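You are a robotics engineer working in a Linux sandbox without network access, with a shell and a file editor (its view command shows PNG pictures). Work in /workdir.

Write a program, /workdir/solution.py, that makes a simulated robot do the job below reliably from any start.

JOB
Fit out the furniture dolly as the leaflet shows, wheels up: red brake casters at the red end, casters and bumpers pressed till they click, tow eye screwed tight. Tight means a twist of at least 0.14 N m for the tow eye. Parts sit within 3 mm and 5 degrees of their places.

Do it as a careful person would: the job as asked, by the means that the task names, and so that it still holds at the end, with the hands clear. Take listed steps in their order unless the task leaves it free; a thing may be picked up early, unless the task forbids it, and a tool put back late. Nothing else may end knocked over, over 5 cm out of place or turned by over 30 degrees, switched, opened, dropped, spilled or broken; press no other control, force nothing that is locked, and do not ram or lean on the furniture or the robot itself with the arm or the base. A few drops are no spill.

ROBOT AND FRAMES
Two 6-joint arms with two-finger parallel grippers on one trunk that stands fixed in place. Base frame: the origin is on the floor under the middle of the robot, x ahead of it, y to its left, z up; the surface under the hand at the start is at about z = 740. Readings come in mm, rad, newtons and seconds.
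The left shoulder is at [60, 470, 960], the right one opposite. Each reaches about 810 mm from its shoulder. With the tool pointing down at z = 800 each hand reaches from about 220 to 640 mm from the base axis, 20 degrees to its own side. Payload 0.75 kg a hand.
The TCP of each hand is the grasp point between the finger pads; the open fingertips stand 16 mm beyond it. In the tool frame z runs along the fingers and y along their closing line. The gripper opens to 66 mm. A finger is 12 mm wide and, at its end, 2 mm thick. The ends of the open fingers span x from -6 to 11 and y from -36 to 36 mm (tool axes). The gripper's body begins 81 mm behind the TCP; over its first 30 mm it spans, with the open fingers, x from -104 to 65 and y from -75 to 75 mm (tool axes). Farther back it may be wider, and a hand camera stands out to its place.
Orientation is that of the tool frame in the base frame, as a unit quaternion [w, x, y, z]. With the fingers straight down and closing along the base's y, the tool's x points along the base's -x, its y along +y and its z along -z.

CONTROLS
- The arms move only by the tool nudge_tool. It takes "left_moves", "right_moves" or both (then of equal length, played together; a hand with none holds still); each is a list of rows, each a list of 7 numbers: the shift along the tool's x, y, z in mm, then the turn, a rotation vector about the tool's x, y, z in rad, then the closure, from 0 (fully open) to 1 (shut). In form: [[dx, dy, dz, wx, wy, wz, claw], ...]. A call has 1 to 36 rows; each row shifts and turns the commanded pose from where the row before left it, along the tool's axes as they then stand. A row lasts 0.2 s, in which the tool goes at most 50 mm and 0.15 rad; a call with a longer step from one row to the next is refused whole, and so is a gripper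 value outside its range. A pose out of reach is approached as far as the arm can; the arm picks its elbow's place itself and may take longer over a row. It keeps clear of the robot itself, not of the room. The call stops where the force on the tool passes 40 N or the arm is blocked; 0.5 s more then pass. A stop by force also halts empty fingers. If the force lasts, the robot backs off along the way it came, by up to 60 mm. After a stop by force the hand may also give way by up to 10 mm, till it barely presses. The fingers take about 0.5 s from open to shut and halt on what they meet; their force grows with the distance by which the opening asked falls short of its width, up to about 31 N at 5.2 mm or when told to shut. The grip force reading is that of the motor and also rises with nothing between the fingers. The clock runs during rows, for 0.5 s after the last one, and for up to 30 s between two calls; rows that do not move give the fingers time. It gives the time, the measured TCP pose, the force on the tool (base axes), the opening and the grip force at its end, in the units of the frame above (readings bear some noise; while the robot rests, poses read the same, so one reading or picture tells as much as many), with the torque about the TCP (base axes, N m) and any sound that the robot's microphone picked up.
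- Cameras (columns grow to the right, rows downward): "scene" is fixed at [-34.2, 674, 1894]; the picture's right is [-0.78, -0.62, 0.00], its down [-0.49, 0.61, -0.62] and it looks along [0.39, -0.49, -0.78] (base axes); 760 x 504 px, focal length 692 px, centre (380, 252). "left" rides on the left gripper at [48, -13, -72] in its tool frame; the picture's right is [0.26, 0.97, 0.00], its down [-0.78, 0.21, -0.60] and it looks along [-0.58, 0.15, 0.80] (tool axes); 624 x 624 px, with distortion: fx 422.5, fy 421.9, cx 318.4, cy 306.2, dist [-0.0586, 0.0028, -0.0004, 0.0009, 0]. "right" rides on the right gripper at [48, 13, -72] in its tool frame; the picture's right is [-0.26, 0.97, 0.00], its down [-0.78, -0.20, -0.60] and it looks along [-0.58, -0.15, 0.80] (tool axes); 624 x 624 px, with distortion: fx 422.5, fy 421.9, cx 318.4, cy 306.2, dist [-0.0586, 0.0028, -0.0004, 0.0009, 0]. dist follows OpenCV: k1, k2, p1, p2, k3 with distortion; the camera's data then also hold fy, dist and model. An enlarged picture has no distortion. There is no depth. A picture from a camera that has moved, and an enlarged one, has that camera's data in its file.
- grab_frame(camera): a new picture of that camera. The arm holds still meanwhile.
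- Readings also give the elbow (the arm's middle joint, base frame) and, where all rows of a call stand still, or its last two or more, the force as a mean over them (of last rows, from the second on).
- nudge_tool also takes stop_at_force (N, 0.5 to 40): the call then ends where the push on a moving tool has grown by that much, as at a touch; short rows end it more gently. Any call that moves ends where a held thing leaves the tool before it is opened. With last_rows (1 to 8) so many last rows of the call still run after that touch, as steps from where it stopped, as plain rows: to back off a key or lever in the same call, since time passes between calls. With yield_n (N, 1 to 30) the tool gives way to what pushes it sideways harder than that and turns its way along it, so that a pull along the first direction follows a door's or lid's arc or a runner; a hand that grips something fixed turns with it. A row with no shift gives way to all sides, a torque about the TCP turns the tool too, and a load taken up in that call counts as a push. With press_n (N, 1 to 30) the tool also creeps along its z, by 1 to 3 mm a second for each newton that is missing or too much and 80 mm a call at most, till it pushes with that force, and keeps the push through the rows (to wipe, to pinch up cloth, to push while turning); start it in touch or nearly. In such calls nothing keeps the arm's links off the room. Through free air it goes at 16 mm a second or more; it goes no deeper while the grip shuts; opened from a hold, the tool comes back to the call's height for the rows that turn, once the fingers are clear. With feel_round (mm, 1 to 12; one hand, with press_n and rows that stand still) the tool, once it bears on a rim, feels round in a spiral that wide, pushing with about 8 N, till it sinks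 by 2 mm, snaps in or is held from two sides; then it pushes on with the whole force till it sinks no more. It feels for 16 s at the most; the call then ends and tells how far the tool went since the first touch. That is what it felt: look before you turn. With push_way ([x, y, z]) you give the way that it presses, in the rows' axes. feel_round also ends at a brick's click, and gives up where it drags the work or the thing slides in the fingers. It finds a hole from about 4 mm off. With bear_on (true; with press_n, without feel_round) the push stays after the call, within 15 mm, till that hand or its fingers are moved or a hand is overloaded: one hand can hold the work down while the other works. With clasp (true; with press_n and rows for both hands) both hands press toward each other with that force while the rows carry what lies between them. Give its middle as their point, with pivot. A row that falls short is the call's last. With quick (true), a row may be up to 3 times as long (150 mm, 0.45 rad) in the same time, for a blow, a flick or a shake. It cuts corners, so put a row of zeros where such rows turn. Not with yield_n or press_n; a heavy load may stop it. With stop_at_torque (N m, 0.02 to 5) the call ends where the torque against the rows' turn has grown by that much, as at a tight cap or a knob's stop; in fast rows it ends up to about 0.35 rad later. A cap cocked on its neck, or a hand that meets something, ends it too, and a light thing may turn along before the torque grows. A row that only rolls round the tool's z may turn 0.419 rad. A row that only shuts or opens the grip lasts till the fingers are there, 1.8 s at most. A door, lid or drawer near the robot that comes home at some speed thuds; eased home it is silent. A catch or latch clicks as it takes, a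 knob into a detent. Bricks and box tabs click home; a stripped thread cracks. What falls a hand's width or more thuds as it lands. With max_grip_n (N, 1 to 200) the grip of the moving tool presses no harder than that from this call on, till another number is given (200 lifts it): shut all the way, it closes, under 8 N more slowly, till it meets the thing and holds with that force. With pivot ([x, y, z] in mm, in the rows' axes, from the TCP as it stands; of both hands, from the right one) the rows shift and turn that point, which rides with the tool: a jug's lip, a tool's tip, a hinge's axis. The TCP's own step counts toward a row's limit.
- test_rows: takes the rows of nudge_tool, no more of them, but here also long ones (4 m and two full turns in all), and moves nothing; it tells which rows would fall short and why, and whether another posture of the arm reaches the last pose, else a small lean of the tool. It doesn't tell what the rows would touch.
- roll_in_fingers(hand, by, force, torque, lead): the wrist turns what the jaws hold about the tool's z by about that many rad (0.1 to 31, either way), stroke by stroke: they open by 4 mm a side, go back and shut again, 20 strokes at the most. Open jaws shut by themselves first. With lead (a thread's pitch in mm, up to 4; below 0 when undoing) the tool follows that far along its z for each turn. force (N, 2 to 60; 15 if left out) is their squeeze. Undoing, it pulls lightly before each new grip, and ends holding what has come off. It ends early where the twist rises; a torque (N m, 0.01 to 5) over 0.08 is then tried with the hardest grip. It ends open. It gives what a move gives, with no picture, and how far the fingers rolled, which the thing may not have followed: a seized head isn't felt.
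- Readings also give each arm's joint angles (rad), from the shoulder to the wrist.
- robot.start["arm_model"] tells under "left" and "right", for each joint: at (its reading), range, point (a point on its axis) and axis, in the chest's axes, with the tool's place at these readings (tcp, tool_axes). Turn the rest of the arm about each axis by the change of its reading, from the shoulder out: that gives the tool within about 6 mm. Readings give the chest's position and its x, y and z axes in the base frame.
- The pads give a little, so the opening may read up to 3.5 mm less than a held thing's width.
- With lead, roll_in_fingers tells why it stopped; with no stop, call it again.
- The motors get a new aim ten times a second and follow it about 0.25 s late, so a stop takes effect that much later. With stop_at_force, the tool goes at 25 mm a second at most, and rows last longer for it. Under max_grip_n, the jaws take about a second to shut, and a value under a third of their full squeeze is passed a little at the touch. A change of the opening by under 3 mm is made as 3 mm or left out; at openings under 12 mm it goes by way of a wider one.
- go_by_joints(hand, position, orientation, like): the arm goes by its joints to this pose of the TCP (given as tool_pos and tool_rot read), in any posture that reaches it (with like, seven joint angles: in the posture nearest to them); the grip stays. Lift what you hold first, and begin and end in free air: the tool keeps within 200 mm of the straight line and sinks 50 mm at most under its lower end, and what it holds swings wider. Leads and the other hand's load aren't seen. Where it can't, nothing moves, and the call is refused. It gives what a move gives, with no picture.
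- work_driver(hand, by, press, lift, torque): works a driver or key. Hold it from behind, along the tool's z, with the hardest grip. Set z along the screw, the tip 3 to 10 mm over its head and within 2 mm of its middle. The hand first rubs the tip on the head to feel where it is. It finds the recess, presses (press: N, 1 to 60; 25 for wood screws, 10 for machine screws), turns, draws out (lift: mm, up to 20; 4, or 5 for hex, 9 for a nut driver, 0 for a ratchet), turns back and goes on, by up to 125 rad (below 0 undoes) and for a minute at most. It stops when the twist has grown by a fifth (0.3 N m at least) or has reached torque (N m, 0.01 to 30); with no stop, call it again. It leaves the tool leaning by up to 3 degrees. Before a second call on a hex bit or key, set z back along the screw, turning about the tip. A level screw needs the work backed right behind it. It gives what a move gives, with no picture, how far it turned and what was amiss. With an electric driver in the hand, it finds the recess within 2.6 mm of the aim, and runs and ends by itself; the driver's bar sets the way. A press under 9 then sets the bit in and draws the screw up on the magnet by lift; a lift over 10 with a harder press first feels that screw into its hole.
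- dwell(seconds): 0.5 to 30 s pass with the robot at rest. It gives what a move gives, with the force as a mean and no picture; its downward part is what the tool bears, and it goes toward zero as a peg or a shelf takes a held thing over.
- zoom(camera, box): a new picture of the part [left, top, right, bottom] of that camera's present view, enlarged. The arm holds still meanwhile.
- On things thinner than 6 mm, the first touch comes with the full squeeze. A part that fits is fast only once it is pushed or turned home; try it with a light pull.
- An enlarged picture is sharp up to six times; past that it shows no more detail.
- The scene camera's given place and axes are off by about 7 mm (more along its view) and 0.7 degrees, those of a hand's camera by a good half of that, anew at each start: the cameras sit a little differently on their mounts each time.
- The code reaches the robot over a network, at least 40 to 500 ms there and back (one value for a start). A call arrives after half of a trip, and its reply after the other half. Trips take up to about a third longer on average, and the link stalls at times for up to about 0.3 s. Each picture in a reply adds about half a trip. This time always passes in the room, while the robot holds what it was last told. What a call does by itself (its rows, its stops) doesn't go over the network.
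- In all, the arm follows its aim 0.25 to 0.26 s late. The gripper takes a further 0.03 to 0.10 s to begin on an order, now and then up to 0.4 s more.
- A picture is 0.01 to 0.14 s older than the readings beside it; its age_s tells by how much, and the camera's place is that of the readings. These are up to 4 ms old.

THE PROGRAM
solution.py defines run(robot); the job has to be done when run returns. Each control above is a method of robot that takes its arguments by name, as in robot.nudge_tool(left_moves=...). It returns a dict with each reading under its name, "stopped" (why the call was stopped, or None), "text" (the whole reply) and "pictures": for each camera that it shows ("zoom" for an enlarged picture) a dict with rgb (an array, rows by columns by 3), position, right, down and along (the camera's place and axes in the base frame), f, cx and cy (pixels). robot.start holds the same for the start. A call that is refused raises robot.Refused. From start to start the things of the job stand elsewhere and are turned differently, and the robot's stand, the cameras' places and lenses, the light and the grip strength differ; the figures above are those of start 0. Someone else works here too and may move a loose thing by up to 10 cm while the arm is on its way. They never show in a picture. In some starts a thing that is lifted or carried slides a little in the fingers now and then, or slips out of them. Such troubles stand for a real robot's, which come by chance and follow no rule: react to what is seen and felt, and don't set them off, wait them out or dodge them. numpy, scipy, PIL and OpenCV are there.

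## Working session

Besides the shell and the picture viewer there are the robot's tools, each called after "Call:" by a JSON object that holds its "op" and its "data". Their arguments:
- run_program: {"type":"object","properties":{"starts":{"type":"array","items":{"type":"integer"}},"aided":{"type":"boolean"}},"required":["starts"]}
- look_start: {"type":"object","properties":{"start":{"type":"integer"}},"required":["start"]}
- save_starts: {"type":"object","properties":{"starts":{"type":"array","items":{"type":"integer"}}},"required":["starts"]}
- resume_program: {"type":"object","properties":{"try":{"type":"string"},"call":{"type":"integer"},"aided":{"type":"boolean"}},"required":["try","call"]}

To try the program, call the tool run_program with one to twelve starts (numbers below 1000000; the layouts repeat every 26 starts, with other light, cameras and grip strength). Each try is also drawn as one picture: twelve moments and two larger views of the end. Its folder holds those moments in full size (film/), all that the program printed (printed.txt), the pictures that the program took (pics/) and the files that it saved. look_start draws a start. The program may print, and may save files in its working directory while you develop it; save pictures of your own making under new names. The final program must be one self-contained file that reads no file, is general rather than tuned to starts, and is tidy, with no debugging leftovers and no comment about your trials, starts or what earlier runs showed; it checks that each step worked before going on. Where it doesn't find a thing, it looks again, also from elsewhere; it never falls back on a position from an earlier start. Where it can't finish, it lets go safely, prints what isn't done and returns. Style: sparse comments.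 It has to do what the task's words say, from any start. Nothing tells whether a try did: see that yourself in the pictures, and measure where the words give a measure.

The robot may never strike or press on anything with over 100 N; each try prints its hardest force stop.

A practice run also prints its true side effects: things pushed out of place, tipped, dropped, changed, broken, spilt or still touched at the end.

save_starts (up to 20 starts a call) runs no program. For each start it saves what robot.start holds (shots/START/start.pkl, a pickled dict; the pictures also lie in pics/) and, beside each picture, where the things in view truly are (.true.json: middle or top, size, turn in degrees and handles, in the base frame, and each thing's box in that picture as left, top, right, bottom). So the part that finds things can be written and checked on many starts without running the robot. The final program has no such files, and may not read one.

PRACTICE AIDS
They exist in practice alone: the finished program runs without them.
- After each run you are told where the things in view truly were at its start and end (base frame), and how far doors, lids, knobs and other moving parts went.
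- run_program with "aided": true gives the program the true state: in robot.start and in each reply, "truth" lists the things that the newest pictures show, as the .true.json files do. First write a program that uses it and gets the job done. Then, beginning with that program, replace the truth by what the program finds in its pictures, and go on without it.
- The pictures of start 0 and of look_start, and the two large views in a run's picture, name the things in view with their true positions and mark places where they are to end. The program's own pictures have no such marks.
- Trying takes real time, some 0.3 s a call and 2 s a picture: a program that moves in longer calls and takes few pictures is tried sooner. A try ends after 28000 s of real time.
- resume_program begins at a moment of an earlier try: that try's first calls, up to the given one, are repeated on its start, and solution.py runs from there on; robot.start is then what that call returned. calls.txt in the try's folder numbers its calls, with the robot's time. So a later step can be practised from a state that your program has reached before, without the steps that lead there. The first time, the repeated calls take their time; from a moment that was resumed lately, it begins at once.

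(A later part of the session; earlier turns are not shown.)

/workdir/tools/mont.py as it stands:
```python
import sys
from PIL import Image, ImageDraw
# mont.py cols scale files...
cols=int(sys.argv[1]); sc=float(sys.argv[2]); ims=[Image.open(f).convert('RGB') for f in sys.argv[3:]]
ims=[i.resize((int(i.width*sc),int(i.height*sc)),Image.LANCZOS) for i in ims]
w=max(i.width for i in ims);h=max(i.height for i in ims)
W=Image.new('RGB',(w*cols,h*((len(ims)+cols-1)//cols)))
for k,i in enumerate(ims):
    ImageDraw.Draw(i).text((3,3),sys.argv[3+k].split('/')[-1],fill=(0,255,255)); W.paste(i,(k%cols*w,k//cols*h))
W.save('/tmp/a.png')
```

```bash
cd /workdir; ls runs/022_start111 | sed -n 1,400p | tr '\n' ' ' | cut -c1-1500; python3 tools/mont.py 3 0.6 runs/022_start111/v0460.jpg runs/022_start111/v0462.jpg runs/022_start111/v0470.jpg runs/022_start111/v0476.jpg runs/022_start111/v0485.jpg runs/022_start111/v0487.jpg; awk '$1+0>=500 && $1+0<=570' runs/022_start111/trace.txt | grep -v "cheapest\|first  =" | cut -c1-200 | head -90
```

```text
calls.txt film film.png log.pkl pics printed.txt solution.py state0042.pkl state0068.pkl state0089.pkl state0151.pkl state0245.pkl state0271.pkl state0295.pkl state0317.pkl state0341.pkl state0390.pkl state0415.pkl state0457.pkl state0474.pkl state0498.pkl state0569.pkl trace.txt v0042.jpg v0045.jpg v0047.jpg v0053.jpg v0055.jpg v0057.jpg v0068.jpg v0070.jpg v0076.jpg v0086.jpg v0087.jpg v0091.jpg v0093.jpg v0097.jpg v0100.jpg v0111.jpg v0113.jpg v0119.jpg v0122.jpg v0131.jpg v0133.jpg v0137.jpg v0139.jpg v0141.jpg v0151.jpg v0153.jpg v0155.jpg v0161.jpg v0163.jpg v0166.jpg v0173.jpg v0183.jpg v0244.jpg v0247.jpg v0249.jpg v0253.jpg v0255.jpg v0257.jpg v0263.jpg v0271.jpg v0273.jpg v0275.jpg v0279.jpg v0281.jpg v0283.jpg v0287.jpg v0295.jpg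 v0297.jpg v0299.jpg v0303.jpg v0305.jpg v0307.jpg v0311.jpg v0317.jpg v0319.jpg v0321.jpg v0325.jpg v0327.jpg v0329.jpg v0333.jpg v0341.jpg v0344.jpg v0346.jpg v0350.jpg v0352.jpg v0354.jpg v0367.jpg v0369.jpg v0374.jpg v0376.jpg v0378.jpg v0390.jpg v0393.jpg v0395.jpg v0400.jpg v0402.jpg v0404.jpg v0415.jpg v0417.jpg v0419.jpg v0424.jpg v0426.jpg v0429.jpg v0431.jpg v0439.jpg v0441.jpg v0443.jpg v0457.jpg v0460.jpg v0462.jpg v0470.jpg v0476.jpg v0483.jpg v0485.jpg v0487.jpg v0500.jpg v0507.jpg v0510.jpg v0512.jpg v0520.jpg v0523.jpg v0534.jpg v0536.jpg v0544.jpg v0546.jpg v0549.jpg v0551.jpg v0561.jpg v0571.jpg v0573.jpg v0577.jpg v0579.jpg v0582.jpg v0584.jpg v0590.jpg v0593.jpg v0595.jpg v0609.jpg 
 500 1057  . caster block 0.92/214 moved [-0.5  3.3 -1.3] 1deg true[4, 0, 1]/0
 500 1057  . tray 0.85/95 moved [-3.3  5.6 -2.5] 0deg true[6, 2, 9]/0
 500 1057  . brake caster 0.78/154 moved [-0.3 -0.9 -0.5] 6deg true[5, 1, 0]/91
 500 1057  . brake caster 0.60/131 moved [-0.2  0.6 -1. ] 5deg true[5, 22, 0]/91
 500 1057  . brake caster 0.77/152 moved [-0.5 -2.4 -0.9] 7deg true[5, 1, 0]/91
 500 1057  . brake caster 0.61/133 moved [-0.1 -1.1 -1.2] 5deg true[5, 22, -1]/91
 500 1057  scene_views 
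 505 1066  scene_views = 
 507 1072  . caster block 0.98/283 moved [ 1.1 -1.3  0.8] 0deg true[3, 1, 0]/0
 507 1072  . brake caster 0.72/137 moved [ 0.  -0.3  0.1] 4deg true[4, 1, -1]/91
 507 1072  . brake caster 0.63/124 moved [ 0.7 -0.7  0.1] 4deg true[4, 23, -1]/91
 507 1072  . brake caster 0.65/119 moved [-0.2  2.1 -0.1] 4deg true[4, -2, -1]/91
 507 1072  . brake caster 0.63/122 moved [ 0.5 -1.2 -0.1] 4deg true[4, 22, -2]/91
 507 1072  . brake caster 0.77/156 moved [-0.4 -4.1 -2. ] 6deg true[4, 0, 0]/91
 507 1072  . brake caster 0.60/130 moved [ 0.2 -3.3 -2.2] 6deg true[5, 22, -1]/91
 507 1072  . brake caster 0.62/115 moved [-0.1  0.  -0.3] 3deg true[4, -3, -2]/91
 507 1072  . brake caster 0.59/119 moved [ 0.2 -3.4  0.2] 5deg true[5, 22, -3]/91
 507 1072  shift_frame seat[125, 82] 8.5
 507 1072  shift_frame = False
 507 1072  take brake caster(510,-258,15|68/91) True
 507 1072   grasp brake caster(510,-258,15|68/91) True
 510 1094    . caster block 0.98/251 moved [-0.9  1.1 -0.3] 1deg true[4, 0, 1]/0
 510 1094    . brake caster 0.81/196 moved [ 0.1  0.8 -0.5] 1deg true[4, 1, 1]/91
 510 1094    . brake caster 0.81/194 moved [-0.  -0.  -0.2] 0deg true[4, 1, 1]/91
 510 1094    . brake caster 0.60/152 moved [-0.1  0.2 -0.4] 0deg true[5, 22, -1]/91
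 512 1099    . brake caster 0.55/189 moved [-0.2 -0.1 -0.9] 1deg true[5, 1, 2]/91
 517 1105    trim 4 [ -3.4  -0.1 -10.5] -> [-3.9  0.7 -6.5]
 518 1106    grip [9.5]
 518 1106   grasp = R
 520 1108   . brake caster 0.26/86 moved [-1.3  1.1  1.5] 3deg true[4, 1, 1]/83
 520 1108   . brake caster 0.64/191 moved [-2.1  1.4 -0.7] 10deg true[5, 0, 3]/83
 520 1108   . brake caster 0.63/187 moved [-2.6  3.5 10.7] 45deg true[5, 0, 3]/83
 520 1108  next right = (9.1 rest (345,-208,16|180/93) None)
 520 1108  set_down R (345,-208,16|180/93)
 523 1118   . brake caster 0.60/177 moved [-0.  -0.  -0.2] 0deg true[5, 1, 2]/94
 523 1118   . brake caster 0.61/178 moved [-0.  -0.  -0.2] 0deg true[5, 1, 2]/94
 523 1118   . brake caster 0.60/177 moved [0.1 0.5 9.8] 35deg true[5, 1, 2]/94
 526 1122   trim 3 [2.7 1.3 3.6] -> [-0.1  1.3 -0.7]
 527 1124   lower to 7.6 f0: rad -0.7 tan 0.4 h 6.9 0.1deg F [0.8 0.1 2.1] open 9.5
 528 1125   lower to 3.9 f0: rad -1.1 tan 0.2 h 3.0 0.2deg F [-5.7 -6.5  1.9] open 9.5
 529 1126   lower to -0.0 f0: rad -0.0 tan 0.4 h -1.2 0.1deg F [-5.1 -6.1  2. ] open 9.5
 530 1128   lower to -4.0 f0: rad 0.4 tan -0.1 h -2.7 0.1deg F [-6.9 -5.5  5.6] open 9.5
 532 1132  take brake caster(345,-208,16|180/93) True
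 532 1132   grasp brake caster(345,-208,16|180/93) True
 534 1139    . brake caster 0.73/186 moved [ 0.2  1.3 -1.5] 6deg true[3, 1, 0]/91
 534 1139    . brake caster 0.73/187 moved [ 0.   0.2 -0.4] 1deg true[3, 0, 1]/91
 534 1139    . brake caster 0.57/142 moved [ 0.2  1.  -0.2] 1deg true[-18, -9, -1]/91
 536 1143    . brake caster 0.56/166 moved [-0.   1.7  0.4] 1deg true[3, -1, 0]/91
 541 1149    trim 4 [ 1.  -1.8  0.6] -> [-0.4 -0.4  1.9]
 542 1151    grip [9.8]
 542 1151   grasp = R
 544 1152   . brake caster 0.72/29 moved [ 0.3 -1.8  0.1] 1deg true[3, 1, 1]/90
 544 1152  next right = (5.0 hand over (340,0,150|146/70) grip28)
 544 1152  hand_over R (340,0,150|146/70) grip28
 546 1157   . brake caster 0.42/23 moved [ 0.5 -1.6  0. ] 1deg true[3, 2, 0]/73
 546 1157   . brake caster 0.48/26 moved [-0.1 -2.   0.6] 3deg true[4, 3, -1]/73
 546 1157   . brake caster 0.21/24 moved [ 10.   -8.6 -10.7] 71deg true[-6, 13, 13]/73
 549 1166   . brake caster 0.64/108 moved [-1.4 -8.7 -3.2] 3deg true[4, 11, 3]/73
 551 1167   . brake caster 0.60/121 moved [-2.4  3.5 -0.2] 2deg true[7, 8, 4]/73
 552 1169   trim 0 [-0.4 -0.2  1.3] -> [-0.4 -0.2  1.3]
 553 1170   grip [29.5]
 556 1181  !! Trouble hand_over the brake caster was not gripped well
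 556 1181  empty_hands 
 556 1181   come_up 
 559 1184   lay_down R
 559 1184    set_down R (345,-205,15|180/90)
 561 1188     . brake caster 0.67/29 moved [-1.1  1.7 -1.4] 3deg true[4, 0, 1]/95
 563 1191     trim 2 [ 3.1 -5.  -2.7] -> [0.5 1.2 1. ]
 564 1192     lower to 5.7 f0: rad 0.1 tan 0.3 h 6.0 0.2deg F [2.3 2.6 3. ] open 9.8
 565 1194     lower to 2.8 f0: rad -0.2 tan 0.3 h 3.2 0.2deg F [2.1 2.5 2.9] open 9.8
 566 1195     lower to 0.0 f0: rad -0.2 tan 0.3 h 0.4 0.2deg F [2.4 2.3 3.8] open 9.8
 567 1196     lower to -2.7 f0: rad 0.1 tan -0.1 h -0.3 0.3deg F [-7.5 -6.3 10. ] open 9.8
 569 1200  === fill brake caster cpu 154
 569 1200  take brake caster(345,-205,15|180/90) True
 569 1200   grasp brake caster(345,-205,15|180/90) True
```

View /tmp/a.png

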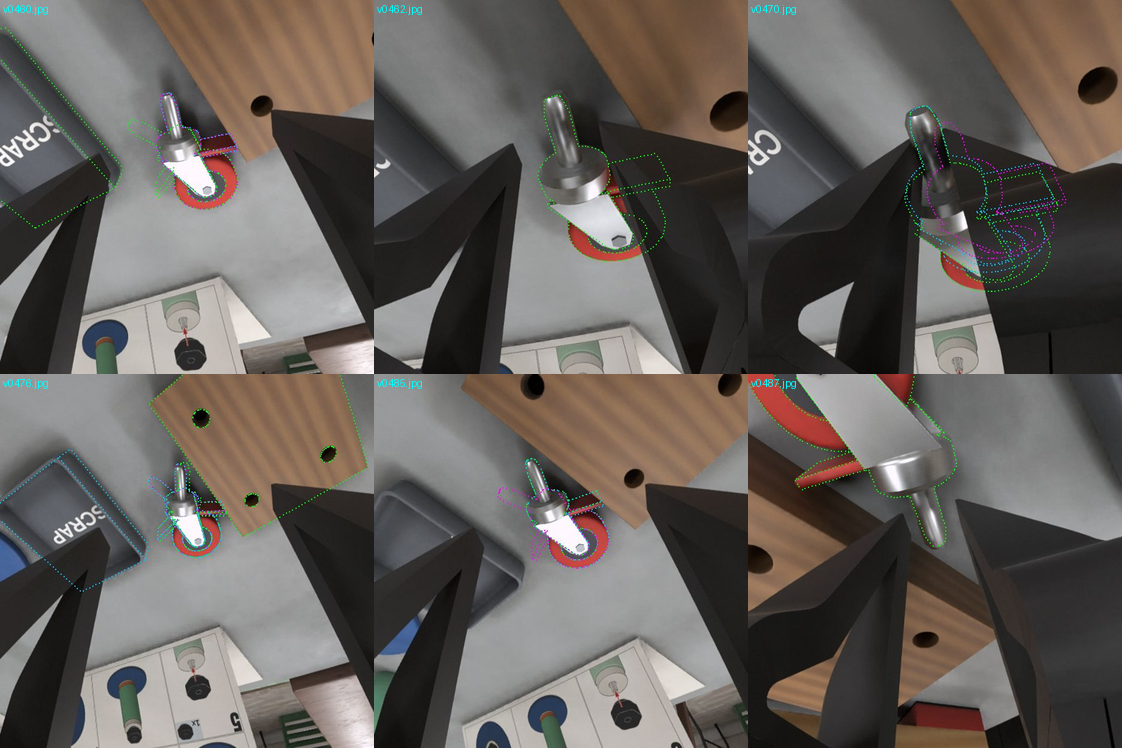

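```bash
cd /workdir; cat src/a_geom.py src/b_model.py src/c_parts.py
```

```text
import contextlib
import functools
import itertools
import math

import cv2
import numpy as np
from scipy import ndimage
from scipy.spatial import ConvexHull
from scipy.spatial.transform import Rotation

HANDS = ("left", "right")
TABLE = 740.0
EX, EY, EZ = np.eye(3)
DEG = math.pi / 180


# ---------------------------------------------------------------- geometry

def vec(*values):
    return np.array(values, float)


def norm(v):
    return float(np.linalg.norm(v))


def unit(v):
    v = np.asarray(v, float)
    return v / np.maximum(np.linalg.norm(v, axis=-1, keepdims=True), 1e-12)


def wrap(angle):
    return (angle + math.pi) % (2 * math.pi) - math.pi


def turn(v):
    return cv2.Rodrigues(np.asarray(v, float).reshape(3, 1))[0]


def turns(axis, angles):
    K, angles = np.cross(np.eye(3), axis), np.asarray(angles)[..., None, None]
    return np.eye(3) + np.sin(angles) * K + (1 - np.cos(angles)) * (K @ K)


def rotvec(R):
    return Rotation.from_matrix(R).as_rotvec()


def heading(v):
    return math.atan2(v[1], v[0])


def swing(a, b):
    """The shortest rotation that takes direction a to direction b."""
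    axis = np.cross(a, b)
    return turn(unit(axis) * math.atan2(norm(axis), np.dot(a, b)))


def tilt_of(R):
    """The angle between a pose's z and straight up."""
    return np.arccos(np.clip(R[..., 2, 2], -1, 1))


class Pose:
    def __init__(self, p=(0, 0, 0), R=None):
        self.p = np.array(p, float)
        self.R = np.eye(3) if R is None else np.array(R, float)

    def __matmul__(self, other):
        if isinstance(other, Pose):
            return Pose(self.p + self.R @ other.p, self.R @ other.R)
        return np.asarray(other, float) @ self.R.T + self.p

    def inv(self):
        return Pose(-self.R.T @ self.p, self.R.T)

    def moved(self, shift):
        return Pose(self.p + shift, self.R)

    def turned(self, R, about=None):
        about = self.p if about is None else about
        return Pose(about + R @ (self.p - about), R @ self.R)

    def toward(self, other, share):
        step = turn(rotvec(other.R @ self.R.T) * share)
        return Pose(self.p + share * (other.p - self.p), step @ self.R)

    @property
    def yaw(self):
        return heading(self.R[:, 0])


def flat(x, y, yaw=0.0, z=TABLE):
    return Pose((x, y, z), turn(EZ * yaw))


class Picture:
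    """A camera picture with its lens and the camera's pose as given."""

    def __init__(self, data):
        self.rgb = np.asarray(data["rgb"])[..., :3].astype(np.float32)
        u, _, v = np.linalg.svd(np.array([data["right"], data["down"], data["along"]], float).T)
        self.given = Pose(data["position"], u @ v)
        self.pose = self.given
        self.f = vec(data["f"], data.get("fy", data["f"]))
        self.centre = vec(data["cx"], data["cy"]) - 0.5
        self.dist = np.array(data.get("dist", np.zeros(5)), float)
        self.size = vec(self.rgb.shape[1], self.rgb.shape[0])
        self.hidden = np.zeros(self.rgb.shape[:2], bool)

    def pixels(self, points):
        """Pixels of points given in the camera's own axes."""
        depth = np.maximum(points[..., 2], 1.0)
        x, y = np.clip(points[..., 0] / depth, -2, 2), np.clip(points[..., 1] / depth, -2, 2)
        r = np.minimum(x * x + y * y, 2.5)
        k1, k2, p1, p2, k3 = self.dist
        gain = 1 + r * (k1 + r * (k2 + r * k3))
        xy = np.stack([x * gain + 2 * p1 * x * y + p2 * (r + 2 * x * x),
                       y * gain + 2 * p2 * x * y + p1 * (r + 2 * y * y)], -1)
        return xy * self.f + self.centre

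    def project(self, points):
        return self.pixels(self.pose.inv() @ points)

    def rays(self, pixels):
        """Directions of pixels in the camera's own axes."""
        want = np.asarray(pixels, float)
        ray = np.concatenate([(want - self.centre) / self.f, np.ones(want.shape[:-1] + (1,))], -1)
        for _ in range(4 if self.dist.any() else 0):
            ray[..., :2] += (want - self.pixels(ray)) / self.f
        return ray

    def on_level(self, pixels, z):
        ray = self.rays(pixels) @ self.pose.R.T
        return self.pose.p + ray * ((z - self.pose.p[2]) / np.minimum(ray[..., 2:], -1e-3))

    def shows(self, pixels, margin=3):
        inside = np.all((pixels >= margin) & (pixels <= self.size - 1 - margin), -1)
        at = np.clip(np.rint(pixels), 0, self.size - 1).astype(int)
        return inside & ~self.hidden[at[..., 1], at[..., 0]]

    def has_in_view(self, points, margin=3):
        return self.shows(self.project(points), margin) & ((self.pose.inv() @ points)[..., 2] > 50)

    @functools.lru_cache(12)
    def blurred(self, sigma):
        return cv2.GaussianBlur(self.rgb, (0, 0), sigma)

    def colours(self, pixels, sigma=0.7):
        return sample(self.blurred(sigma), pixels)


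def sample(image, pixels):
    at = np.asarray(pixels, np.float32)
    count = at.size // 2
    grid = np.zeros((-(-max(count, 1) // 512) * 512, 2), np.float32)
    grid[:count] = at.reshape(-1, 2)
    out = cv2.remap(image, grid.reshape(-1, 512, 2), None, cv2.INTER_LINEAR, borderMode=cv2.BORDER_REPLICATE)
    return out.reshape((-1,) + image.shape[2:])[:count].reshape(at.shape[:-1] + image.shape[2:])


# ---------------------------------------------------------------- shapes

PAINT = {"table": (140, 140, 140), "wood": (206, 167, 121), "red": (185, 73, 71), "hole": (39, 26, 15),
         "white": (238, 236, 232), "black": (58, 58, 61), "void": (14, 14, 14), "yellow": (229, 193, 67),
         "grey": (115, 117, 122), "hub": (68, 67, 69), "block": (146, 114, 91), "screw": (195, 196, 199),
         "steel": (140, 133, 127), "brass": (180, 150, 70), "bore": (103, 99, 94), "finger": (26, 26, 28),
         "tray": (93, 95, 100)}
PAINT_INDEX = {name: i for i, name in enumerate(PAINT)}
COLOURS = np.array(list(PAINT.values()), float)
DARK = [PAINT_INDEX[name] for name in ("hole", "black", "void", "finger", "hub")]
SHINY = [PAINT_INDEX[name] for name in ("steel", "brass")]


def rebound(rays, normal):
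    """How steeply rays rise once a mirror has turned them."""
    return rays[..., 2] - 2 * np.sum(rays * normal, -1) * normal[..., 2]


def shaded(paint, normal):
    return COLOURS[paint] * (0.6 + 0.4 * np.clip(normal[..., 2:], 0, 1))


class Solid:
    """A convex body of one colour."""

    def __init__(self, points, paint, used=True):
        points = np.asarray(points, float)
        hull = ConvexHull(points)
        self.paint, self.used = PAINT_INDEX[paint], used
        self.corners = points[hull.vertices]
        self.planes = hull.equations[np.unique(hull.equations.round(5), axis=0, return_index=True)[1]]
        self.centre = (points.min(0) + points.max(0)) / 2
        self.radius = np.linalg.norm(points - self.centre, axis=1).max() + 0.1
        face, corner = np.nonzero(hull.neighbors > np.arange(len(hull.neighbors))[:, None])
        sides = np.stack([hull.equations[face], hull.equations[hull.neighbors[face, corner]]], 1)
        ends = np.stack([points[hull.simplices[face, (corner + k) % 3]] for k in (1, 2)], 1)
        bend = np.sum(sides[:, 0, :3] * sides[:, 1, :3], 1)
        real = bend < 0.99995
        self.sides, self.ends, self.sharp = sides[real], ends[real], bend[real] < 0.5

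    def outline(self, eye):
        front = self.sides[..., :3] @ eye + self.sides[..., 3] > 0
        return self.ends[(front[:, 0] != front[:, 1]) | (front[:, 0] & self.sharp)]

    def hit(self, eye, rays):
        """Distance along each unit ray, infinite for a miss, and the normal met."""
        slope = rays @ self.planes[:, :3].T
        slope[np.abs(slope) < 1e-9] = 1e-9
        at = -(self.planes[:, :3] @ eye + self.planes[:, 3]) / slope
        entry = np.where(slope < 0, at, -np.inf)
        first = entry.max(1)
        met = (first < np.where(slope > 0, at, np.inf).min(1)) & (first > 0)
        return np.where(met, first, np.inf), self.planes[entry.argmax(1), :3]

    def distance(self, points):
        """Roughly how far outside the points lie."""
        return (points @ self.planes[:, :3].T + self.planes[:, 3]).max(-1)


def box(xs, ys, zs, paint, used=True):
    return Solid(list(itertools.product(xs, ys, zs)), paint, used)


def lathe(profile, paint, at=(0, 0, 0), axis=EZ, sides=32, used=True):
    angles = np.arange(sides) * 2 * math.pi / sides
    grow = 2 / (1 + math.cos(math.pi / sides))
    points = [(r * grow * math.cos(a), r * grow * math.sin(a), z) for r, z in profile for a in angles]
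    return Solid(Pose(at, swing(EZ, axis)) @ points, paint, used)


def disc(radius, paint, at, axis=EZ, thick=0.06, used=True):
    return lathe([(radius, 0), (radius, thick)], paint, at, axis, 24, used)


def cast(scene, eye, rays):
    """What the rays meet first among (solids, pose) pairs: distance, paint and normal."""
    reach, paint = np.full(len(rays), np.inf), np.zeros(len(rays), int)
    normal = np.tile(EZ, (len(rays), 1))
    for solids, pose in scene:
        local_eye, local_rays = pose.inv() @ eye, rays @ pose.R
        offsets = np.array([solid.centre for solid in solids]) - local_eye
        near = (offsets @ local_rays.T) ** 2 > (np.sum(offsets ** 2, 1) - [solid.radius ** 2 for solid in solids])[:, None]
        for k in np.flatnonzero(near.any(1)):
            tried = np.flatnonzero(near[k])
            distance, met = solids[k].hit(local_eye, local_rays[tried])
            nearer = distance < reach[tried]
            won = tried[nearer]
            reach[won], paint[won], normal[won] = distance[nearer], solids[k].paint, met[nearer] @ pose.R.T
    return reach, paint, normal


# ---------------------------------------------------------------- fitting a shape to a picture

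class Edges:
    """Points on the visible edges of a shape, with the change of colour expected across each."""

    def __init__(self, picture, solids, pose, others=(), spacing=5.0, backdrop="table", margin=0):
        to_camera = picture.pose.inv() @ pose
        ends = np.concatenate([s.outline(to_camera.inv().p) for s in solids if s.used])
        length = np.linalg.norm(ends[:, 1] - ends[:, 0], axis=1)
        which = np.repeat(np.arange(len(ends)), np.ceil(length / 0.5).astype(int))
        share = (np.arange(len(which)) - np.searchsorted(which, which) + 0.5) / np.bincount(which)[which]
        way = unit(ends[which, 1] - ends[which, 0])
        points = ends[which, 0] + way * (share * length[which])[:, None]
        seen = to_camera @ points
        pixels = picture.pixels(seen)
        along = picture.pixels(to_camera @ (points + 0.5 * way)) - pixels
        run = np.cumsum(np.minimum(np.linalg.norm(along, axis=1), spacing))
        keep = (np.diff(np.floor(run / spacing), prepend=0) > 0) & (seen[:, 2] > 15)
        keep &= np.all(np.abs(seen[:, :2]) < 1.2 * seen[:, 2:], 1)
        keep &= np.all((pixels > -margin) & (pixels < picture.size + margin), 1)
        points, seen, pixels = points[keep], seen[keep], pixels[keep]
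        across = unit(along[keep])[:, ::-1] * (1, -1)

        rays = [unit(seen)] + [unit(picture.rays(pixels + side * 1.3 * across)) for side in (1, -1)]
        rays = np.array(rays) @ picture.pose.R.T
        reach, paint, normal = cast([(solids, pose), *others], picture.pose.p, rays.reshape(-1, 3))
        reach, paint, normal = reach.reshape(3, -1), paint.reshape(3, -1)[1:], normal.reshape(3, -1, 3)[1:]
        beyond = np.isinf(reach[1:])
        paint[beyond] = PAINT_INDEX[backdrop or "table"]
        colour, shiny, dark = shaded(paint, normal), np.isin(paint, SHINY), np.isin(paint, DARK).any(0)
        # Steel that faces down or sideways mirrors what lies behind it, a little darker.
        mirrors = shiny & (rebound(rays[1:], normal) < -0.3)
        colour = np.where((mirrors & ~dark)[..., None], 0.75 * colour[::-1], colour)
        hue = unit(colour[0]) - unit(colour[1])
        by_hue = (np.linalg.norm(hue, axis=1) > 0.1) & ~dark
        step = colour[0] - colour[1]
        probe = np.where(by_hue[:, None], unit(hue), np.sign(step.sum(1, keepdims=True) + 1e-6) * unit(np.ones(3)))
        contrast = np.sum(probe * step, 1) / (colour.mean((0, 2)) + 15)
        loose = (shiny & ~mirrors).any(0) & ~by_hue & ~dark
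        loose |= (paint == PAINT_INDEX["white"]).any(0) & ~by_hue & (contrast < 0.2)
        if backdrop is None:
            loose |= beyond.any(0) & ~dark
        loose &= paint[0] != paint[1]
        keep = (reach[0] > np.linalg.norm(seen, axis=1) - 0.4) & (loose | (contrast > 0.1)) & ~shiny.all(0)
        if not np.isin(PAINT_INDEX["finger"], [s.paint for s in solids]):
            keep &= (paint != PAINT_INDEX["finger"]).all(0)
        self.points, self.pixels, self.across = points[keep], pixels[keep], across[keep]
        self.probe, self.loose = probe[keep], loose[keep]
        self.contrast = np.where(loose, 0.4, np.clip(contrast, 0.15, 1.0))[keep]
        self.weight = np.where(loose, 0.4, np.where(paint[0] == paint[1], 0.4, 1.0))[keep]

    def response(self, picture, pixels, sigma, pick=slice(None)):
        """How well the picture shows each edge at these pixels (edges by places by 2); 1 is as expected."""
        reach = self.across[pick, None] * (0.6 + 0.9 * sigma)
        ahead, behind = picture.colours(pixels + reach, sigma), picture.colours(pixels - reach, sigma)
        change = ahead - behind
        value = np.where(self.loose[pick, None], np.linalg.norm(change, axis=2), np.sum(change * self.probe[pick, None], 2))
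        light = ndimage.uniform_filter1d((ahead + behind).mean(2) / 2, 5, axis=1, mode="nearest") + 15
        return value / light / (0.6 * self.contrast[pick, None]) * picture.shows(pixels)


def spread(shift, tilt, spin=None, axes=None):
    """Covariance of a pose's error: a shift in mm and a turn in degrees."""
    angles = np.broadcast_to(tilt, 3) if spin is None else (tilt, tilt, spin)
    cov = np.diag(np.r_[np.broadcast_to(shift, 3), np.array(angles) * DEG] ** 2)
    both = np.kron(np.eye(2), np.eye(3) if axes is None else axes)
    return both @ cov @ both.T


def skew(v):
    return np.cross(np.eye(3), v)


def about(cov, lever):
    """The same covariance told at a point that lies `lever` from the first."""
    move = np.eye(6)
    move[:3, 3:] = -skew(lever)
    return move @ cov @ move.T


def gap(pose, base):
    return np.r_[pose.p - base.p, rotvec(pose.R @ base.R.T)]


def stepped(pose, delta):
    return Pose(pose.p + delta[:3], turn(delta[3:]) @ pose.R)


class Fit:
    def __init__(self, pose, information=None, score=0.0, count=0):
        self.pose, self.score, self.count = pose, score, count
        self.merit = self.rank = 0.0
        self.information = np.zeros((6, 6)) if information is None else information


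def pixel_slopes(picture, edges, pose):
    arms = edges.points @ pose.R.T
    moves = [np.tile(e, (len(arms), 1)) for e in np.eye(3)] + [np.cross(e, arms) for e in np.eye(3)]
    here = picture.project(arms + pose.p)
    steps = [0.05] * 3 + [0.0005] * 3
    return here, np.stack([np.sum((picture.project(arms + pose.p + m * s) - here) * edges.across, 1) / s
                           for m, s in zip(moves, steps)], 1)


def slide(picture, solids, pose, radius, others=(), backdrop="table", best=1, points=260):
    """Turns of the line of sight, up to `radius` pixels, that lay the shape best on the picture."""
    edges = Edges(picture, solids, pose, others, 4.0, backdrop, margin=radius / 2)
    if len(edges.points) < 8:
        return []
    pick = slice(None, None, max(1, len(edges.points) // points))
    pitch = 2.0 if radius <= 24 else 3.0 if radius <= 70 else 4.0
    steps = np.arange(-math.ceil(radius / pitch), math.ceil(radius / pitch) + 1) * pitch
    shifts = np.stack(np.meshgrid(steps, steps), -1).reshape(-1, 2)
    value = np.clip(edges.response(picture, edges.pixels[pick, None] + shifts, pitch * 0.8, pick), -0.3, 0.8)
    score = (edges.weight[pick] @ value / edges.weight[pick].sum()).reshape(len(steps), -1)
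    peaks = np.flatnonzero(score == ndimage.maximum_filter(score, 5))
    middle, found = edges.pixels.mean(0), []
    for i in peaks[np.argsort(-score.flat[peaks])][:best]:
        sight = unit(picture.rays(np.array([middle, middle + shifts[i]]))) @ picture.pose.R.T
        found.append((score.flat[i], swing(*sight)))
    return found


def refine(picture, solids, pose, cov, others=(), backdrop="table", prior=None, reaches=(9, 6, 4, 3, 2.5)):
    """Least squares on the edges' offsets, held to the prior pose by its covariance."""
    prior, stiffness = prior or pose, np.linalg.inv(cov)
    fit, edges = Fit(pose), None
    for level, reach in enumerate(reaches):
        if level % 2 == 0:
            edges = Edges(picture, solids, pose, others, 4.0, backdrop)
            if len(edges.points) < 8:
                return Fit(pose)
        here, slopes = pixel_slopes(picture, edges, pose)
        offsets = np.linspace(-reach, reach, 2 * int(2 * reach) + 1)
        value = edges.response(picture, here[:, None] + offsets[:, None] * edges.across[:, None], 1.2 if reach > 4 else 0.7)
        peak = (value[:, 1:-1] >= value[:, :-2]) & (value[:, 1:-1] > value[:, 2:])
        merit = peak * np.minimum(value[:, 1:-1], 0.8 + 0.2 * value[:, 1:-1]) * np.exp(-0.7 * (offsets[1:-1] / reach) ** 2)
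        at, rows = merit.argmax(1) + 1, np.arange(len(here))
        left, top, right = value[rows, at - 1], value[rows, at], value[rows, at + 1]
        offset = offsets[at] + (offsets[1] - offsets[0]) * 0.5 * np.clip((right - left) / (2 * top - left - right + 1e-9), -1, 1)
        strength = np.clip((top - 0.15) / 0.4, 0, 1) * (merit.max(1) > 0) * edges.weight
        delta, lag = np.zeros(6), gap(pose, prior)
        for scale in (0.6 * reach, 0.4 * reach, 0.3 * reach, 0.3 * reach):
            weight = strength / (1 + ((offset - slopes @ delta) / scale) ** 2) ** 2
            information = slopes.T @ (slopes * weight[:, None]) / 1.5 ** 2
            delta = np.linalg.solve(information + stiffness, slopes.T @ (weight * offset) / 1.5 ** 2 - stiffness @ lag)
        pose = stepped(pose, delta)
        good = strength * (np.abs(offset - slopes @ delta) < 1.5)
        in_view = edges.weight * picture.shows(here)
        fit = Fit(pose, information, good.sum() / max(in_view.sum(), 8), good.sum())
    return fit


def locate(picture, solids, guesses, cov, radius, others=(), backdrop="table", tries=2):
    """The best fit of a shape near any of the guessed poses; one far from its guess has to be the better for it."""
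    starts = [(score, guess, R) for guess in guesses
              for score, R in slide(picture, solids, guess, radius, others, backdrop, tries)]
    starts.sort(key=lambda start: -start[0])
    fits = {Fit(guesses[0]): 0.0}
    for score, guess, R in starts[:tries]:
        if score > 0.6 * starts[0][0]:
            moved = Pose(guess.turned(R, picture.pose.p).p, guess.R)
            eased = cov + spread(norm(moved.p - guess.p) / 2, 0)
            fit = refine(picture, solids, moved, eased, others, backdrop, guess)
            fits[fit] = min(0.006 * gap(fit.pose, guess) @ np.linalg.solve(cov, gap(fit.pose, guess)), 0.12)
    return max(fits, key=lambda fit: (fit.score - fits[fit]) * min(fit.count, 40))


# ---------------------------------------------------------------- the things, in their own axes (mm)

RAIL_TOP, BAR_TOP, BLOCK_TOP = 41.0, 22.0, 34.0
FLANGE, SHANK, STEM, EYE_SHANK, RING = 10.0, 28.0, 30.0, 11.0, 22.0
SOCKETS = [vec(x, y, RAIL_TOP) for x in (-125, 125) for y in (-82.5, 82.5)]
INSERT = vec(0, -82.5, RAIL_TOP)
PIN_X, PIN_Y, PIN_HEIGHT = 152.3, 24.0, 17.0
AXLE = vec(14, 0, 43)


def frame_shape():
    solids = [disc(8, "brass", INSERT, used=False), disc(4.15, "hole", INSERT, thick=0.12)]
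    for side in (-1, 1):
        solids += [box((-160, 160), (55 * side, 110 * side), (BAR_TOP, RAIL_TOP), "wood"),
                   box((90 * side, 160 * side), (-110, 110), (2, BAR_TOP), "red" if side > 0 else "wood"),
                   box((91 * side, 159 * side), (-109, 109), (0, 2), "void", used=False),
                   box((147.5, 159), (56.5 * side, 108.5 * side), (RAIL_TOP, RAIL_TOP + 0.06), "red")]
        for end in (-1, 1):
            solids += [disc(4, "screw", (101 * end, y * side, RAIL_TOP), thick=0.5) for y in (65.5, 99.5)]
            solids.append(lathe([(3, 0), (3, PIN_HEIGHT - 4), (1.5, PIN_HEIGHT)], "steel",
                                (PIN_X * end, PIN_Y * side, BAR_TOP), sides=12, used=False))
    return solids + [disc(9.25, "hole", socket) for socket in SOCKETS]


def bushing_shape():
    return [lathe([(14.3, 0), (14.3, FLANGE)], "white"), disc(7.4, "bore", (0, 0, FLANGE)),
            lathe([(7.35, -SHANK), (9.15, 3 - SHANK), (9.15, 0)], "white")]


def bumper_shape():
    return [box((-17, 17), (-40, 40), (0, 25.8), "black"), box((-12.2, 12.2), (-12.2, 12.2), (25.8, 26), "yellow"),
            *[disc(3.9, "void", (0, y, 25.8)) for y in (-PIN_Y, PIN_Y)]]


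def caster_shape(paint):
    tread = [(22.5, -9), (24.25, -8.25), (25, -6.5), (25, 6.5), (24.25, 8.25), (22.5, 9)]
    plate = [(-13.8, 12), (13.6, 12)] + [(AXLE[0] + 7.7 * math.cos(a), AXLE[2] + 7.7 * math.sin(a))
                                         for a in np.arange(5) * math.pi / 4]
    solids = [lathe(tread, paint, AXLE, EY), lathe([(15, -9.2), (15, 9.2)], "hub", AXLE, EY),
              lathe([(14, 0), (16, 2), (16, 10), (14, 12)], "steel"),
              lathe([(3.2, -STEM), (5, 6 - STEM), (5, 0)], "steel", sides=16)]
    solids += [Solid([(x, side * y, z) for x, z in plate for y in (10.8, 12.8)], "steel") for side in (-1, 1)]
    return solids + [box((12, 40), (-10.5, 10.5), (11.7, 15.5), "red")] * (paint == "red")


def eye_shape():
    ring = [[((13.9 + 3.9 * math.cos(b)) * math.cos(a), 3.9 * math.sin(b), RING + (13.9 + 3.9 * math.cos(b)) * math.sin(a))
             for b in np.arange(12) * math.pi / 6] for a in np.arange(15) * math.pi / 7]
    return [lathe([(9.8, 0), (9.8, 2.9)], "steel"), disc(9.8, "screw", (0, 0, 2.9)),
            lathe([(3, -EYE_SHANK), (4, 1 - EYE_SHANK), (4, 0)], "steel", sides=16),
            *[Solid(a + b, "steel") for a, b in zip(ring, ring[1:])]]


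def block_shape(half, holes, radius):
    return [box((-half[0], half[0]), (-half[1], half[1]), (0, BLOCK_TOP), "block"),
            *[disc(radius, "hole", hole) for hole in holes]]


def finger_shapes(opening):
    wedge = [(8.4, -0.07, 16), (-1.6, -0.07, 16), (8.3, 1.85, 16), (-1.6, 1.85, 16),
             (22.7, 7.2, -36), (-19.9, 4.9, -36), (18.9, 24.25, -36), (-19.9, 24.25, -36)]
    return [Solid([(x, side * (opening / 2 + y), z) for x, y, z in wedge], "finger") for side in (-1, 1)]


def carriage_shapes(opening):
    steps = [(5, -36), (27, -36), (-5, -55), (42, -70), (-5, -81), (42, -81)]
    return [Solid([(x, side * (opening / 2 + y), z) for x in (-24, 24) for y, z in steps], "finger") for side in (-1, 1)]


PALM = [box((-30, 30), (-62, 62), (-111, -81), "finger"), box((-104, -50), (-21, 21), (-140, -88), "finger"),
        box((30, 65), (-28, 28), (-100, -66), "finger"), box((-35, 35), (-35, 35), (-215, -111), "finger")]


def hand_shapes(opening):
    return finger_shapes(opening) + carriage_shapes(opening) + PALM


BUSHING_HOLES = [vec(x, y, BLOCK_TOP) for x in (-30, 30) for y in (-55, 0)]
EYE_HOLE = vec(0, 55, BLOCK_TOP)
CASTER_HOLES = [vec(x, y, BLOCK_TOP) for x in (-35, 35) for y in (-40, 40)]
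SHAPES = {"frame": frame_shape(), "bushing": bushing_shape(), "bumper": bumper_shape(), "eye": eye_shape(),
          "plain caster": caster_shape("grey"), "brake caster": caster_shape("red"),
          "bushing block": block_shape((55, 80), BUSHING_HOLES, 9.8),
          "caster block": block_shape((60, 70), CASTER_HOLES, 6.2),
          "tray": [box((-64, 64), (-49, 49), (0, 28), "tray")]}
```

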